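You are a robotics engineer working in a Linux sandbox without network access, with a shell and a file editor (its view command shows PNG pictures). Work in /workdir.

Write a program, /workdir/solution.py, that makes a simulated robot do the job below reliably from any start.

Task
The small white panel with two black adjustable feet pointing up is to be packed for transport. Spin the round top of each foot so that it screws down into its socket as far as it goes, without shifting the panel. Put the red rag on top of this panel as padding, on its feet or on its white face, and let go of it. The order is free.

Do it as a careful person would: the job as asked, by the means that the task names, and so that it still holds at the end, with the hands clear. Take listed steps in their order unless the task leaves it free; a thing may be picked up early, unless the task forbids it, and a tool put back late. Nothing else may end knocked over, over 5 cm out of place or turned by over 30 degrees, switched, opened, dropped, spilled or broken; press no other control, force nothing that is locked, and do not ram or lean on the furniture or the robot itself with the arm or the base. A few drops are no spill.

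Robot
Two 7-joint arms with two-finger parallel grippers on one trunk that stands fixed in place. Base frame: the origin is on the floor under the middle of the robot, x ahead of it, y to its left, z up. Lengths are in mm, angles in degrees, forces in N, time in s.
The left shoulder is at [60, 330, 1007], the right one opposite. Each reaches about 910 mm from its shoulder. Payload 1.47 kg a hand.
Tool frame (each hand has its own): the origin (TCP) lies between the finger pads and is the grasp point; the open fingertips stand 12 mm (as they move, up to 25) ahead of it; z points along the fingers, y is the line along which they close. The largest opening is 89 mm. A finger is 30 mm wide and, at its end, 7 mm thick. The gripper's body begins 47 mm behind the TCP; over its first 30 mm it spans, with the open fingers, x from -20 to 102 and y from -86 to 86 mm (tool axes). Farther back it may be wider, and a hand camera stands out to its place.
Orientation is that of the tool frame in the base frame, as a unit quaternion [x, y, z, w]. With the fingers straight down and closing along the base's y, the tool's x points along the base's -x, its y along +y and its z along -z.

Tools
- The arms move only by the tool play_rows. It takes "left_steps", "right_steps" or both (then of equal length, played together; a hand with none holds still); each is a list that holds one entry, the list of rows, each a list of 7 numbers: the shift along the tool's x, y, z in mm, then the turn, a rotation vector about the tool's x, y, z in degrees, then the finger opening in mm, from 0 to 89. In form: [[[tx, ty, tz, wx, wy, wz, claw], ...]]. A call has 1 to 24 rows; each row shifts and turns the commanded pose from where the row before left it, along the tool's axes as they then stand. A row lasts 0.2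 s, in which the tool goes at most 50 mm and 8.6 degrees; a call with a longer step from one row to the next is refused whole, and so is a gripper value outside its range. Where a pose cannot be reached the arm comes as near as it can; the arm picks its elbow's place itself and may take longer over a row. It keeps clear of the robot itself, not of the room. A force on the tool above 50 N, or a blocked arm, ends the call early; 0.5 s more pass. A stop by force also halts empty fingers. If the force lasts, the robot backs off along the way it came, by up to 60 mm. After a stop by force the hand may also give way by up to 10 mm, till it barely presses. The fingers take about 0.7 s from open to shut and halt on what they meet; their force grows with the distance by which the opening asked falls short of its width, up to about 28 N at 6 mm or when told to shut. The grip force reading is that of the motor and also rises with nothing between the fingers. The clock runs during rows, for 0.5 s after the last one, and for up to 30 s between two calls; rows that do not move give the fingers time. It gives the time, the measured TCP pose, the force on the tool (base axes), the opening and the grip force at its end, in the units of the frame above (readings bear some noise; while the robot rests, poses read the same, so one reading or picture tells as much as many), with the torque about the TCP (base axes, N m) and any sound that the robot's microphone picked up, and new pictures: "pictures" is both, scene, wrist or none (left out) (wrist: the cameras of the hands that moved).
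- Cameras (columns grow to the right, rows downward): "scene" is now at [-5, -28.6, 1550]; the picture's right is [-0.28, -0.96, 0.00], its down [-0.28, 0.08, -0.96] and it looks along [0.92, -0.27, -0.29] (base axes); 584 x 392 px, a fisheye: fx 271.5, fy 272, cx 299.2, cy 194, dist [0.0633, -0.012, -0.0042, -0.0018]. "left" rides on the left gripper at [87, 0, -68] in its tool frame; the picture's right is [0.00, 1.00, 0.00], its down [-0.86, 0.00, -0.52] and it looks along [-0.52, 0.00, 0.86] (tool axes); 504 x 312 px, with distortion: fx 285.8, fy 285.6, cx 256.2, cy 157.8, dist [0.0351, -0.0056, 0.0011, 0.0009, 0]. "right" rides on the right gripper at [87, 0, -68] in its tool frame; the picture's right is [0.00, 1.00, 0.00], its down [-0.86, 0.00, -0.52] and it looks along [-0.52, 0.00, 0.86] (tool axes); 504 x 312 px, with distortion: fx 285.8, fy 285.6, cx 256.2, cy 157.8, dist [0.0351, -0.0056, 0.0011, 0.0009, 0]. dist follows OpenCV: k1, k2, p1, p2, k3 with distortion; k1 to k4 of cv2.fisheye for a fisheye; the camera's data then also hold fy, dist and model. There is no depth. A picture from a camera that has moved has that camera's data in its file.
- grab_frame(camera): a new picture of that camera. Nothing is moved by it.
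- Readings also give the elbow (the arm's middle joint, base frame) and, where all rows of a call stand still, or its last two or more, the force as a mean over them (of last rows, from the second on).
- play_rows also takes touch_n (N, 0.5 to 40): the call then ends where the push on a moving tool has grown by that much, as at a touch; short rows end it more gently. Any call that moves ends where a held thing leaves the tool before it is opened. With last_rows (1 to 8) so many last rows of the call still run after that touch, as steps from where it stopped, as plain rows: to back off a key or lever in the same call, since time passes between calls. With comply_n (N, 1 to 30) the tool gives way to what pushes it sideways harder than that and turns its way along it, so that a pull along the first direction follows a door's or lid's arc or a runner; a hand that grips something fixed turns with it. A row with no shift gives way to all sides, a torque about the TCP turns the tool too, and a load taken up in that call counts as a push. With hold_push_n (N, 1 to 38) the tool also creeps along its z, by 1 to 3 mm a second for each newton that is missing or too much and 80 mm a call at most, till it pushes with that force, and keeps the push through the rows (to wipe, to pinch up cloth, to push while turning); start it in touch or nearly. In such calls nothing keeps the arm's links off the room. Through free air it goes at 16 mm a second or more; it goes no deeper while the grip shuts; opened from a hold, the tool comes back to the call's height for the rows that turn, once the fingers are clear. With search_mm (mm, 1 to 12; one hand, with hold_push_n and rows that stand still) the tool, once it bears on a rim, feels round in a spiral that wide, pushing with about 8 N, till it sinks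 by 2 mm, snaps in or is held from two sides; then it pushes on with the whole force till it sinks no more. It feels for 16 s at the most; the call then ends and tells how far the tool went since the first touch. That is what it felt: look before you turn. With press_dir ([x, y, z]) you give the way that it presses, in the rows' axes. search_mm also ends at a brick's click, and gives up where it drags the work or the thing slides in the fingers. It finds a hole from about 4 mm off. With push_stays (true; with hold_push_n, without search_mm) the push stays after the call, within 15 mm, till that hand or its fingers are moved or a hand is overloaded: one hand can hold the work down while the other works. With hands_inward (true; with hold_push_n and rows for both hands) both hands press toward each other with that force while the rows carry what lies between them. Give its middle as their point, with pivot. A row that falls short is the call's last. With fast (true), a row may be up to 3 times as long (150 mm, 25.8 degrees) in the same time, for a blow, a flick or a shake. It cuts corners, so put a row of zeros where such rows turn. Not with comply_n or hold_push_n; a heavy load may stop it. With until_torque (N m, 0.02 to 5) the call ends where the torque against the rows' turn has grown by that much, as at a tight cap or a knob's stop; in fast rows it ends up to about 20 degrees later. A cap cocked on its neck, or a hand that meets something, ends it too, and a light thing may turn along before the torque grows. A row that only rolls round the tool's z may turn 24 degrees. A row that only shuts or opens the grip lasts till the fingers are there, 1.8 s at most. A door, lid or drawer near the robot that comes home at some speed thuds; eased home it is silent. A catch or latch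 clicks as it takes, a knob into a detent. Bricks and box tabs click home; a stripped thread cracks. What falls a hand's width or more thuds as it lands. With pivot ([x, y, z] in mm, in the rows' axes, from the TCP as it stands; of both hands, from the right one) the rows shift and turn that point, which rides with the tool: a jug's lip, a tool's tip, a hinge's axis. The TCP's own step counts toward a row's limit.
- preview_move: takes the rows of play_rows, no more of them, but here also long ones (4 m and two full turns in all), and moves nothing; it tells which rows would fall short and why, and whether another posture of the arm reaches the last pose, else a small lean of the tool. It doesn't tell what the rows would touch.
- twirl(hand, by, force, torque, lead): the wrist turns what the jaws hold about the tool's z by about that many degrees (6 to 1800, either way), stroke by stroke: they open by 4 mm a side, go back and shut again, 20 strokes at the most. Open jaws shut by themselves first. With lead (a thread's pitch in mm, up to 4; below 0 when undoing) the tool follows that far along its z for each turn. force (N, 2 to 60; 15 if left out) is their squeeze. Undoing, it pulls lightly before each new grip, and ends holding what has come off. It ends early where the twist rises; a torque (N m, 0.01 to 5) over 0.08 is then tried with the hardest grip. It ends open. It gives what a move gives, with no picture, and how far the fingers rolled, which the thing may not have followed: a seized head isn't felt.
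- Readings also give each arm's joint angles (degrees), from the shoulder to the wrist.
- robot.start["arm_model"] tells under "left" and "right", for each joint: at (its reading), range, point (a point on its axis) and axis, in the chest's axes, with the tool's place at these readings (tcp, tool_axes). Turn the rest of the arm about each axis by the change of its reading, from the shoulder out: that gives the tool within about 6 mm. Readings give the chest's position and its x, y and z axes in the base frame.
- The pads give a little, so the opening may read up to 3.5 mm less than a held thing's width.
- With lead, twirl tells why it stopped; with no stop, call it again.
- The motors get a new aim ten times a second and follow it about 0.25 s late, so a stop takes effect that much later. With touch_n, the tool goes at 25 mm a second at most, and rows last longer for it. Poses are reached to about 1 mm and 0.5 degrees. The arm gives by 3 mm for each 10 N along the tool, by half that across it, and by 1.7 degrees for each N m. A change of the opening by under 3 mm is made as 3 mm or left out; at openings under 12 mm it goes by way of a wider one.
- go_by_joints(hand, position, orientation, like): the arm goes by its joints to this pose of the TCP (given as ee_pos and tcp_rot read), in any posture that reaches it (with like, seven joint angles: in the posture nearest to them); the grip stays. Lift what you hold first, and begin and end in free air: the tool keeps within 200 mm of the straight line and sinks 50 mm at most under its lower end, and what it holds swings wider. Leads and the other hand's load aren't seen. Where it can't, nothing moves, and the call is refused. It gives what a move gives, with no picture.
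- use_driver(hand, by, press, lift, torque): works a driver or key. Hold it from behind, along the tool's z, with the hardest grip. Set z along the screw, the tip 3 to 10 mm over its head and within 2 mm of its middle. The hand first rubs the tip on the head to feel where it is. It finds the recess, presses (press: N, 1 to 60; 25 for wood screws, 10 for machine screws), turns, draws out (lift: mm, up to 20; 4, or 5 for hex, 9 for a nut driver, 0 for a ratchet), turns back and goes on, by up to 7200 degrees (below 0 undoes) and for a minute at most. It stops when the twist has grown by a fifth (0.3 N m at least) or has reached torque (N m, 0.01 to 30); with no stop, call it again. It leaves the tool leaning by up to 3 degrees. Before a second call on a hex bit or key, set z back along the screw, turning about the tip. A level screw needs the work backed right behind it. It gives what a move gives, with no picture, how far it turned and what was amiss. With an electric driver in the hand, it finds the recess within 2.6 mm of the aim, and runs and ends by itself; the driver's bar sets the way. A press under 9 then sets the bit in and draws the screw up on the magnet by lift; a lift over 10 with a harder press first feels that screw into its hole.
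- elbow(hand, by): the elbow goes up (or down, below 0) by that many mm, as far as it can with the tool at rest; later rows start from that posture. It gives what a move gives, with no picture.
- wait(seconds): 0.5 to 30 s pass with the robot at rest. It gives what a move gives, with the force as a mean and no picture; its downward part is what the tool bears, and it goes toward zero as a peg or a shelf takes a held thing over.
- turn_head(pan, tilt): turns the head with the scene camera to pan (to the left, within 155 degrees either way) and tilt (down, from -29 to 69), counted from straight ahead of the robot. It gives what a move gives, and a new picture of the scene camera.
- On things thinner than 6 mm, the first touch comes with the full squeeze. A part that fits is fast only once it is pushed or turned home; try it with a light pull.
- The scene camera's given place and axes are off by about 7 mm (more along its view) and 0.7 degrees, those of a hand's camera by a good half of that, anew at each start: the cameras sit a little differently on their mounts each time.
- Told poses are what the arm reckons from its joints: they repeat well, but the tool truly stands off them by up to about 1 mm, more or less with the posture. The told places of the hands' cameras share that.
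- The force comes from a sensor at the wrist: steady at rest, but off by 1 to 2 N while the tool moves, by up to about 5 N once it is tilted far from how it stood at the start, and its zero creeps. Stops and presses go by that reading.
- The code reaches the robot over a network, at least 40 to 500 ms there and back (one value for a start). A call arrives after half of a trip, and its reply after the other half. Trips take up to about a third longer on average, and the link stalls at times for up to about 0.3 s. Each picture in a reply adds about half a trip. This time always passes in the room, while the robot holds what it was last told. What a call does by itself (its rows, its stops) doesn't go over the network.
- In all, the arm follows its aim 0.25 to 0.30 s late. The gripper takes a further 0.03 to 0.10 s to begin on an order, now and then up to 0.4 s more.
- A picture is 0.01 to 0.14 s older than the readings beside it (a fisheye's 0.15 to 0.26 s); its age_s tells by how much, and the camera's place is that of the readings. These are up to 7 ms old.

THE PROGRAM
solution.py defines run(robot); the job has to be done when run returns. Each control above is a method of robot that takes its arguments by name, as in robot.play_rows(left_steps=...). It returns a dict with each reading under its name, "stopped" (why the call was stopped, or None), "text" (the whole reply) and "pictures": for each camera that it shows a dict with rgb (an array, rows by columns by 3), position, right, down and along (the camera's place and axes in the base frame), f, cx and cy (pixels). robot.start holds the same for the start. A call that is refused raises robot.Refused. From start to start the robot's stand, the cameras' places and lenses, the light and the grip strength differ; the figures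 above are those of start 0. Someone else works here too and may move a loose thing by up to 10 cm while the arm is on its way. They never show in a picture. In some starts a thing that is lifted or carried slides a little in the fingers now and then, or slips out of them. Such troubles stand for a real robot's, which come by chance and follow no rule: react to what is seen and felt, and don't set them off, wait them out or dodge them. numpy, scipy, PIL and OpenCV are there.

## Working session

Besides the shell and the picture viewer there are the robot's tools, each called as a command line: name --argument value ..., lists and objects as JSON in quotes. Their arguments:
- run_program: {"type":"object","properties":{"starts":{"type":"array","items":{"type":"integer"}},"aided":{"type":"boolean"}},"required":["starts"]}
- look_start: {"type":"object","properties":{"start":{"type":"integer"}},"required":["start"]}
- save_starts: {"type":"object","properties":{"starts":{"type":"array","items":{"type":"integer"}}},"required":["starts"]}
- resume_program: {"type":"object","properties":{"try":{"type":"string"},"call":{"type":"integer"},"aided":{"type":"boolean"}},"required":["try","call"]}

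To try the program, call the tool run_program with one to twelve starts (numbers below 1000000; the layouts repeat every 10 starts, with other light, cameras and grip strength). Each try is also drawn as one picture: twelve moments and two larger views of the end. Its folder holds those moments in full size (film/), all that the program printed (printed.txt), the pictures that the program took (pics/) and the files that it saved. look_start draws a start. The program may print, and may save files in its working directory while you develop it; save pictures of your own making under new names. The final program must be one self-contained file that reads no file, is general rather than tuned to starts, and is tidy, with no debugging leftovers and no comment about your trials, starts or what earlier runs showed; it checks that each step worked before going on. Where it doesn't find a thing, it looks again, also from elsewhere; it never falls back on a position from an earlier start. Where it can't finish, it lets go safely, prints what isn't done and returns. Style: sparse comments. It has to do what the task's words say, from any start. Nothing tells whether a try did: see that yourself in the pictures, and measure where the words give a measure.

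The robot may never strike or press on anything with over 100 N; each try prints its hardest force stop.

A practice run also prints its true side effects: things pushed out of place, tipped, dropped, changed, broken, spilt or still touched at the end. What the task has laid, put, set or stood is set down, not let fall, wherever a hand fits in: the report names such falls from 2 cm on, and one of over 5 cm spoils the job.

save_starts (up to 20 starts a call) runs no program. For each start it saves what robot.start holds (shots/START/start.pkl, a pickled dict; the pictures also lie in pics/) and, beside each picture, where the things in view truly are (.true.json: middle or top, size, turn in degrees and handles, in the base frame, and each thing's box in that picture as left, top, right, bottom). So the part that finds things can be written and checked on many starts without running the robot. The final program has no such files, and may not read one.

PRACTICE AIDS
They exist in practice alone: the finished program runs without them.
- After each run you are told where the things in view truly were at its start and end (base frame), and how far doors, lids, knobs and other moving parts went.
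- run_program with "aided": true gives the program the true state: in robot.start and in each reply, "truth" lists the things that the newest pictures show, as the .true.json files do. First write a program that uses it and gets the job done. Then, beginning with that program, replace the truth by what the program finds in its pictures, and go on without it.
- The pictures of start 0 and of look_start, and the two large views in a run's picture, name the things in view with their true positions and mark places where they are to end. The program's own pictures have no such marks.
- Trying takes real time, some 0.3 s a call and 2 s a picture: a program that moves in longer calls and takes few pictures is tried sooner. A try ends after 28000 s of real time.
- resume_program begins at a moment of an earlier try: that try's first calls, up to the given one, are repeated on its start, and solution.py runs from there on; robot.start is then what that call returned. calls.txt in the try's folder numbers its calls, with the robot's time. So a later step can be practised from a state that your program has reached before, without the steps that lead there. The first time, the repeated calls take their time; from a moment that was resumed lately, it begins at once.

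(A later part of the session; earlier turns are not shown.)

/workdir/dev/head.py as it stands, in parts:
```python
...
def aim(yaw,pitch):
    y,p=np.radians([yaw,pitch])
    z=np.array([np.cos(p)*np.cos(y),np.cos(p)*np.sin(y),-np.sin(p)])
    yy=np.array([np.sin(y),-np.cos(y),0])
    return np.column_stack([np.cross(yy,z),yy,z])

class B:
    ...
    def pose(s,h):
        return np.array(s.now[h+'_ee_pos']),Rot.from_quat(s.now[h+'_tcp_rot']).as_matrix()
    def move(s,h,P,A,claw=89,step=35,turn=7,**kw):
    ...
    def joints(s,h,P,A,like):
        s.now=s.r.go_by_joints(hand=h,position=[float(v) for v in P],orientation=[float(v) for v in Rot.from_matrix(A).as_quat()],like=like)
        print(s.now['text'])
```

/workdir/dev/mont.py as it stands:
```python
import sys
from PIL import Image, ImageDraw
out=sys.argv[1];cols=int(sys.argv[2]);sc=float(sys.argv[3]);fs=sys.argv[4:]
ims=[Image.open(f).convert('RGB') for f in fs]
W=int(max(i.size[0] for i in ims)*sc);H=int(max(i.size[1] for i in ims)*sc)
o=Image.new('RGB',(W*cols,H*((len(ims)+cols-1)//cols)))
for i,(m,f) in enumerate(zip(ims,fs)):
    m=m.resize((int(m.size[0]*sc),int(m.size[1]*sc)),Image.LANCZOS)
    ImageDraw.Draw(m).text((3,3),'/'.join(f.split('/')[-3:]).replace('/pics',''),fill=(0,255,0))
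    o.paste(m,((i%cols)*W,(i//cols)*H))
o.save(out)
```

View /workdir/m.png

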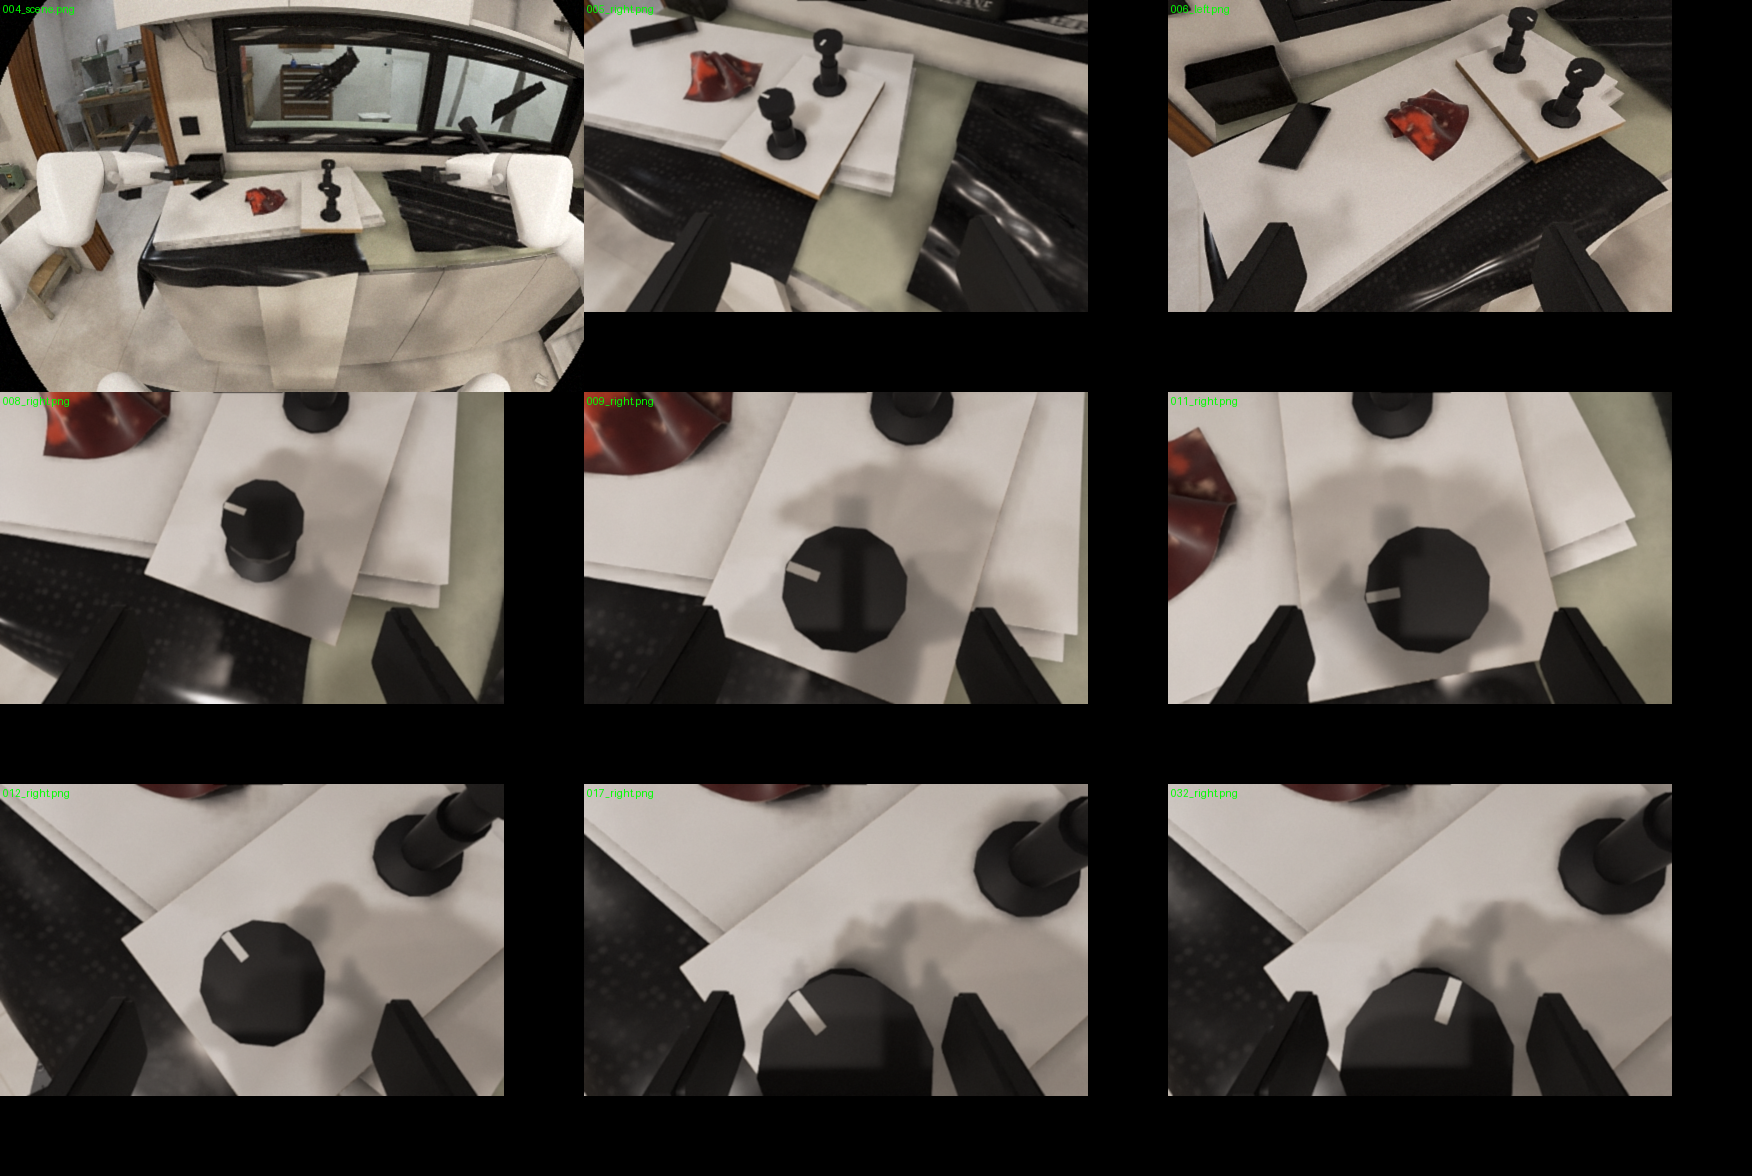

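```bash
cd /workdir; cat dev/head.py > dev/head2.py; cat >> dev/head2.py <<'E'

def yaw_of(a): return np.degrees(np.arctan2(a[1,2],a[0,2]))
def state(b,tag,h='right'):
    r=b.now;p,a=b.pose(h)
    print(tag,r['time'],np.round(p,1),'yaw %.1f'%yaw_of(a),'F',r[h+'_contact_force'],'T',r[h+'_wrist_torque'],'w',r[h+'_gripper_width'],r[h+'_gripper_force'],np.round(r[h+'_joint angles']),r['stopped'])
def rows(b,R,h='right',**kw):
    b.now=b.r.play_rows(**{h+'_steps':[[[float(v) for v in r] for r in R]]},**kw)
E
sed -i "s/        print(s.now\['text'\])/        print(h,s.now[h+'_joint angles'])/" dev/head2.py
cat dev/head2.py > solution.py; cat >> solution.py <<'E'
import pickle
def run(robot):
    b=B(robot);data=[]
    def keep(tag,r,cam,h=None):
        data.append((tag,r['pictures'][cam],b.pose(h) if h else None,r.get('truth')))
    SR=(np.array([480,-300,1250.]),aim(25,22),[10,-30,0,130,0,0,0]);SL=(np.array([480,300,1250.]),aim(-25,22),[10,-30,0,130,0,0,0])
    b.joints('right',*SR);b.joints('left',*SL)
    keep('scene',robot.turn_head(pan=0,tilt=35),'scene');keep('sr',robot.grab_frame(camera='right'),'right');keep('sl',robot.grab_frame(camera='left'),'left')
    T={t['name']:t for d in data for t in d[3]}
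    F=np.array(T['left adjustable foot']['centre']);G=np.array(T['right adjustable foot']['centre'])
    A=aim(20,45)
    b.joints('right',F-A[:,2]*130,A,[20,5,0,110,0,20,0])
    keep('near_far',robot.grab_frame(camera='right'),'right','right')
    for y,p in ((20,45),(-10,45),(50,45)):
        A=aim(y,p);b.move('right',F-A[:,2]*40,A,pictures='wrist');keep('near',b.now,'right','right')
    A=aim(17,38)
    b.move('right',F-aim(50,45)[:,2]*100,aim(50,45))
    b.move('right',G-A[:,2]*130,A,pictures='wrist');keep('far_far',b.now,'right','right')
    for y,p in ((-3,38),(37,38)):
        A=aim(y,p);b.move('right',G-A[:,2]*40,A,pictures='wrist');keep('far',b.now,'right','right')
    b.move('right',G-A[:,2]*130,A)
    b.joints('right',*SR)
    Rg=np.array(T['red rag']['centre']);Rg[2]=926
    A=aim(-15,58)
    b.joints('left',Rg-A[:,2]*160,A,[15,10,0,100,0,30,0]);keep('rag',robot.grab_frame(camera='left'),'left','left')
    b.move('left',Rg+[0,0,70],A)
    b.move('left',Rg+[0,0,0],A,step=4,touch_n=4,pictures='wrist');state(b,'touch','left');keep('ragdown',b.now,'left','left')
    rows(b,[[0,0,-4,0,0,0,70],[0,0,-4,0,0,0,45],[0,0,-3,0,0,0,20],[0,0,0,0,0,0,0]]+[[0]*7]*3,'left',pictures='wrist');state(b,'shut','left');keep('ragshut',b.now,'left','left')
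    p,a=b.pose('left')
    b.move('left',p+[0,0,200],aim(-25,45),claw=0,step=20,pictures='both');state(b,'lift','left');keep('lift',b.now,'left','left');keep('lift_s',b.now,'scene')
    keep('lift_r',robot.grab_frame(camera='right'),'right')
    print([t for t in b.now['truth'] if 'rag' in t['name']])
    C=(F+G)/2;C[2]=943
    A=aim(-45,42)
    b.move('left',C+[10,20,220],A,claw=0,step=20,pictures='both');keep('over',b.now,'left','left');keep('over_s',b.now,'scene');keep('over_r',robot.grab_frame(camera='right'),'right')
    print([t for t in b.now['truth'] if 'rag' in t['name']])
    b.move('left',C+[15,45,45],A,claw=0,step=8,touch_n=5,pictures='both');state(b,'down','left');keep('down',b.now,'left','left');keep('down_s',b.now,'scene');keep('down_r',robot.grab_frame(camera='right'),'right')
    print([t for t in b.now['truth'] if 'rag' in t['name']])
    rows(b,[[0]*6+[35]]*3,'left');state(b,'open','left')
    p,a=b.pose('left')
    b.move('left',p-a[:,2]*60+[0,0,90],a,claw=35,step=15,pictures='wrist');keep('after',b.now,'left','left')
    b.joints('left',*SL)
    keep('escene',robot.grab_frame(camera='scene'),'scene');keep('er',robot.grab_frame(camera='right'),'right');keep('el',robot.grab_frame(camera='left'),'left')
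    pickle.dump(data,open('data.pkl','wb'))
E
```

```text
(no output)
```

run_program --starts '[1,3]' --aided true

```text
start 1: the program ran to its end; ended at 63 s after 33 calls; force stops 0; side effects: none; picture: runs/005_start1/film.png
truly, at the start (base frame, mm): left adjustable foot middle [695.0, -90.0, 1040.0], turned to 180.0 degrees (shut 0.0, open 720.0); right adjustable foot middle [865.0, -90.0, 1043.0], turned to 270.0 degrees (shut 0.0, open 720.0); red rag middle [804.0, 151.0, 943.0], its own corners [[809.0, 176.0, 926.0], [841.0, 113.0, 928.0], [882.0, 92.0, 926.0], [711.0, 174.0, 927.0]], 30% lying open; upturned base panel middle [780.0, -90.0, 963.0], turned 0.0 degrees
truly, at the end (base frame, mm): left adjustable foot middle [695.0, -90.0, 1040.0], turned to 180.0 degrees (shut 0.0, open 720.0); right adjustable foot middle [865.0, -90.0, 1043.0], turned to 270.0 degrees (shut 0.0, open 720.0); red rag middle [798.0, -56.0, 962.0], its own corners [[794.0, -45.0, 944.0], [833.0, -103.0, 956.0], [854.0, -127.0, 948.0], [714.0, 8.0, 945.0]], 26% lying open; upturned base panel middle [780.0, -90.0, 963.0], turned 0.0 degrees; left leg thread middle [695.0, -90.0, 1003.0], slid to 5.0 (shut 0.0, open 20.0)
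truly, parts that move: left adjustable foot turns from 0 (shut) to 720 (open) degrees: 180 at the start, 180 to 180 on the way, 180 at the end; right adjustable foot turns from 0 (shut) to 720 (open) degrees: 270 at the start, 270 to 270 on the way, 270 at the end; left leg thread slides from 0 (shut) to 20 (open) mm: 5 at the start, 5 to 5 on the way, 5 at the end; right leg thread slides from 0 (shut) to 20 (open) mm: 7.5 at the start, 7.5 to 7.5 on the way, 7.5 at the end; end sliding window slides from 0 (shut) to 780 (open) mm: 0 at the start, 0 to 0 on the way, 0 at the end
.0, 279.1, 1197.0] stopped in row 15 (left hand): the force on the tool changed by as much as was asked; the commanded pose now lies on the row's line, as far along as the tool got
touch 36.8 [805.  150.8 948. ] yaw -14.5 F [-0.7, 0.0, 1.7] T [0.07, -0.06, 0.03] w 88.8 0.1 [13. 40.  1. 76.  0. 32. -2.] stopped in row 15 (left hand): the force on the tool changed by as much as was asked; the commanded pose now lies on the row's line, as far along as the tool got
shut 40.2 [799.4 151.8 959.5] yaw -15.2 F [-0.7, 0.2, 3.9] T [-0.01, -0.03, 0.02] w 7.5 26.6 [12. 38.  2. 78.  0. 32. -2.] None
left [ 799.  152. 1160.] err [ 1.2 -0.3 -3. ] [0.2 0.4 0.2] [5.1, 29.5, 9.7, 66.2, 6.8, 41.3, -16.5] [248.0, 304.0, 1237.2] None
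lift 42.9 [ 800.6  151.5 1156.5] yaw -24.8 F [-0.4, -0.1, -0.1] T [-0.01, -0.03, 0.06] w 7.5 26.2 [  5.  30.  10.  66.   7.  41. -16.] None
[{'name': 'red rag', 'centre': [809.0, 147.0, 1133.0], 'corners': [[889.0, 117.0, 1130.0], [763.0, 195.0, 1114.0], [744.0, 138.0, 1095.0], [869.0, 100.0, 1123.0]], 'top_z': 1178.0, 'own_corners': [[793.0, 154.0, 1070.0], [865.0, 124.0, 1126.0], [889.0, 117.0, 1130.0], [741.0, 181.0, 1081.0]], 'lies_open': 0.16}]
left [ 790.  -70. 1163.] err [-0.5 29.  -1. ] [0.1 0.3 2.7] [21.0, 56.9, 13.5, 20.6, 2.9, 57.3, -19.2] [311.0, 220.1, 1124.1] None
[{'name': 'red rag', 'centre': [798.0, -49.0, 1139.0], 'corners': [[865.0, -96.0, 1136.0], [768.0, 13.0, 1118.0], [735.0, -36.0, 1097.0], [834.0, -111.0, 1127.0]], 'top_z': 1184.0, 'own_corners': [[788.0, -34.0, 1072.0], [846.0, -87.0, 1133.0], [865.0, -96.0, 1136.0], [743.0, 6.0, 1085.0]], 'lies_open': 0.16}]
left [795. -45. 988.] err [-2.1  0.1  0.6] [ 0.   0.4 -0.1] [11.5, 49.1, 22.3, 65.5, 5.2, 23.2, -29.3] [304.1, 259.9, 1162.1] None
down 55.6 [792.9 -44.9 988.6] yaw -45.3 F [-0.4, 0.4, 0.3] T [-0.02, 0.0, 0.1] w 7.5 25.8 [ 12.  49.  22.  66.   5.  23. -29.] None
[{'name': 'red rag', 'centre': [800.0, -53.0, 969.0], 'corners': [[853.0, -51.0, 988.0], [731.0, 6.0, 944.0], [730.0, -40.0, 944.0], [843.0, -121.0, 965.0]], 'top_z': 1011.0, 'own_corners': [[788.0, -51.0, 946.0], [845.0, -95.0, 961.0], [860.0, -116.0, 969.0], [724.0, 4.0, 945.0]], 'lies_open': 0.19}]
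open 57.4 [792.9 -45.1 987.5] yaw -45.3 F [-0.3, 0.4, 0.5] T [0.01, 0.02, 0.02] w 34.5 0.0 [ 12.  49.  22.  66.   5.  23. -29.] None
left [ 762.  -14. 1118.] err [0.2 0.5 0.9] [ 0.1 -0.   0. ] [7.7, 35.1, 23.5, 67.2, 6.8, 35.3, -27.1] [262.9, 281.8, 1219.0] None
left [32.3, -53.1, -25.6, 143.1, 0.9, 20.8, -22.6]

start 3: the program ran to its end; ended at 61 s after 33 calls; force stops 0; side effects: none; picture: runs/005_start3/film.png
truly, at the start (base frame, mm): left adjustable foot middle [645.0, -140.0, 1040.0], turned to 180.0 degrees (shut 0.0, open 720.0); right adjustable foot middle [815.0, -140.0, 1043.0], turned to 270.0 degrees (shut 0.0, open 720.0); red rag middle [754.0, 101.0, 943.0], its own corners [[759.0, 126.0, 926.0], [791.0, 62.0, 928.0], [832.0, 41.0, 926.0], [661.0, 124.0, 927.0]], 30% lying open; upturned base panel middle [730.0, -140.0, 963.0], turned 0.0 degrees; left leg thread middle [645.0, -140.0, 1003.0], slid to 5.0 (shut 0.0, open 20.0); black bubble wrap middle [672.0, 206.0, 867.0], its own corners [[375.0, 507.0, 725.0], [450.0, -248.0, 882.0], [1005.0, -180.0, 888.0], [874.0, 513.0, 700.0]], 84% lying open
truly, at the end (base frame, mm): left adjustable foot middle [645.0, -140.0, 1041.0], turned to 180.0 degrees (shut 0.0, open 720.0); right adjustable foot middle [815.0, -140.0, 1043.0], turned to 270.0 degrees (shut 0.0, open 720.0); red rag middle [747.0, -106.0, 963.0], its own corners [[758.0, -114.0, 944.0], [780.0, -156.0, 954.0], [803.0, -177.0, 948.0], [662.0, -45.0, 945.0]], 25% lying open; upturned base panel middle [730.0, -140.0, 963.0], turned 0.0 degrees; left leg thread middle [645.0, -140.0, 1003.0], slid to 5.0 (shut 0.0, open 20.0); black bubble wrap middle [672.0, 206.0, 867.0], its own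 corners [[375.0, 507.0, 725.0], [450.0, -248.0, 882.0], [1005.0, -180.0, 888.0], [874.0, 513.0, 700.0]], 84% lying open; right leg thread middle [815.0, -140.0, 1006.0], slid to 7.5 (shut 0.0, open 20.0)
truly, parts that move: left adjustable foot turns from 0 (shut) to 720 (open) degrees: 180 at the start, 180 to 180 on the way, 180 at the end; right adjustable foot turns from 0 (shut) to 720 (open) degrees: 270 at the start, 270 to 270 on the way, 270 at the end; left leg thread slides from 0 (shut) to 20 (open) mm: 5 at the start, 5 to 5 on the way, 5 at the end; right leg thread slides from 0 (shut) to 20 (open) mm: 7.5 at the start, 7.5 to 7.5 on the way, 7.5 at the end; end sliding window slides from 0 (shut) to 780 (open) mm: 0 at the start, 0 to 0 on the way, 0 at the end
ed in row 16 (left hand): the force on the tool changed by as much as was asked; the commanded pose now lies on the row's line, as far along as the tool got
touch 36.5 [754.3 100.8 947.4] yaw -15.1 F [-1.7, 0.8, 0.5] T [-0.07, -0.25, -0.07] w 88.8 0.0 [18. 32.  0. 88. -4. 27.  6.] stopped in row 16 (left hand): the force on the tool changed by as much as was asked; the commanded pose now lies on the row's line, as far along as the tool got
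shut 39.9 [748.4 102.4 958.6] yaw -15.0 F [-2.1, 1.2, 3.2] T [-0.08, -0.26, -0.05] w 7.6 24.0 [18. 31.  0. 89. -5. 28.  6.] None
left [ 748.  102. 1159.] err [ 0.4  0.5 -2.4] [0.  0.5 0.2] [10.1, 19.9, 8.8, 80.7, 4.4, 35.5, -10.2] [204.9, 296.2, 1264.9] None
lift 42.6 [ 748.8  102.9 1156.2] yaw -25.0 F [-1.7, 1.3, -1.8] T [-0.22, -0.29, -0.06] w 7.1 24.0 [ 10.  20.   9.  81.   4.  36. -10.] None
[{'name': 'red rag', 'centre': [757.0, 99.0, 1137.0], 'corners': [[836.0, 69.0, 1129.0], [712.0, 151.0, 1133.0], [686.0, 98.0, 1096.0], [809.0, 47.0, 1121.0]], 'top_z': 1184.0, 'own_corners': [[774.0, 94.0, 1085.0], [809.0, 67.0, 1129.0], [836.0, 69.0, 1129.0], [683.0, 132.0, 1086.0]], 'lies_open': 0.17}]
left [ 740. -120. 1163.] err [ 0.  -0.4  0. ] [-0.1 -0.3 -0.2] [25.3, 46.4, 14.9, 40.4, -0.3, 46.7, -14.3] [278.0, 212.0, 1172.0] None
[{'name': 'red rag', 'centre': [747.0, -128.0, 1145.0], 'corners': [[810.0, -186.0, 1143.0], [725.0, -63.0, 1137.0], [685.0, -86.0, 1095.0], [777.0, -195.0, 1134.0]], 'top_z': 1191.0, 'own_corners': [[765.0, -139.0, 1092.0], [784.0, -177.0, 1140.0], [810.0, -186.0, 1143.0], [690.0, -70.0, 1090.0]], 'lies_open': 0.17}]
left [745. -95. 988.] err [-1.4 -0.1  0.1] [-0.  -0.2 -0.2] [17.2, 43.3, 19.4, 75.7, 3.6, 16.2, -22.4] [281.0, 243.0, 1186.2] None
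down 54.0 [743.6 -95.1 988.1] yaw -45.1 F [-0.7, 1.6, -2.0] T [-0.34, -0.19, -0.04] w 7.1 23.3 [ 17.  43.  19.  76.   4.  16. -22.] None
[{'name': 'red rag', 'centre': [749.0, -103.0, 972.0], 'corners': [[803.0, -113.0, 991.0], [717.0, -38.0, 956.0], [674.0, -66.0, 946.0], [791.0, -174.0, 970.0]], 'top_z': 1016.0, 'own_corners': [[757.0, -121.0, 945.0], [789.0, -151.0, 965.0], [808.0, -168.0, 972.0], [672.0, -49.0, 945.0]], 'lies_open': 0.18}]
open 55.9 [743.6 -95.1 988.4] yaw -45.1 F [-1.1, 1.7, -1.8] T [-0.34, -0.22, -0.08] w 35.1 0.1 [ 17.  43.  19.  76.   4.  16. -22.] None
left [ 712.  -63. 1118.] err [ 0.2  0.2 -0.4] [0. 0. 0.] [13.2, 28.5, 21.4, 77.8, 5.7, 28.8, -21.2] [234.0, 270.1, 1241.1] None
left [32.5, -53.0, -25.6, 142.9, 0.5, 20.8, -22.3]
```

```bash
cd /workdir; ls runs/* -d; d=$(ls -d runs/* | tail -2 | head -1); ls $d; cd $d/pics;  python3 /workdir/dev/mont.py /workdir/m.png 4 0.85 $(ls *.png | tail -16)
```

```text
runs/002_start1
runs/003_start1
runs/004_start1
runs/005_start1
runs/005_start3
calls.txt
data.pkl
film
film.png
pics
printed.txt
solution.py
```

View /workdir/m.png

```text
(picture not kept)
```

```bash
cd /workdir; cat dev/head2.py > solution.py; cat >> solution.py <<'E'
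import pickle
def run(robot):
    b=B(robot);data=[]
    def keep(tag,r,cam,h=None):
        data.append((tag,r['pictures'][cam],b.pose(h) if h else None,r.get('truth')))
    SR=(np.array([480,-300,1250.]),aim(25,22),[10,-30,0,130,0,0,0]);SL=(np.array([480,300,1250.]),aim(-25,22),[10,-30,0,130,0,0,0])
    b.joints('right',*SR);b.joints('left',*SL)
    keep('scene',robot.turn_head(pan=0,tilt=35),'scene');keep('sr',robot.grab_frame(camera='right'),'right');keep('sl',robot.grab_frame(camera='left'),'left')
    T={t['name']:t for d in data for t in d[3]}
    F=np.array(T['left adjustable foot']['centre']);G=np.array(T['right adjustable foot']['centre'])
    A=aim(20,50)
    b.joints('right',F-A[:,2]*130,A,[20,5,0,110,0,20,0])
    keep('near_far',robot.grab_frame(camera='right'),'right','right')
    for y,p in ((-10,50),(50,50)):
        A=aim(y,p);b.move('right',F-A[:,2]*40,A);rows(b,[[0]*6+[89]]*3,pictures='wrist');keep('near',b.now,'right','right');state(b,'free')
    A=aim(17,38)
    b.move('right',F-aim(50,50)[:,2]*100,aim(50,50))
    b.move('right',G-A[:,2]*130,A,pictures='wrist');keep('far_far',b.now,'right','right')
    for y,p in ((-3,38),(37,38)):
        A=aim(y,p);b.move('right',G-A[:,2]*40,A);rows(b,[[0]*6+[89]]*3,pictures='wrist');keep('far',b.now,'right','right');state(b,'free')
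    if abs(robot.start['left_ee_pos'][0]-312.5)<0.3:
        b.move('right',G-A[:,2]*130,A)
        b.joints('right',np.array([600,-130,1290.]),aim(70,25),[20,0,0,110,0,20,0])
        b.joints('left',np.array([760,110,1090.]),aim(-30,15),[20,10,0,110,0,0,0])
        for w in (89,35,22,8):
            rows(b,[[0]*6+[w]],'left');keep('grip%d'%w,robot.grab_frame(camera='right'),'right','left')
    pickle.dump(data,open('data.pkl','wb'))
E
```

```text
(no output)
```

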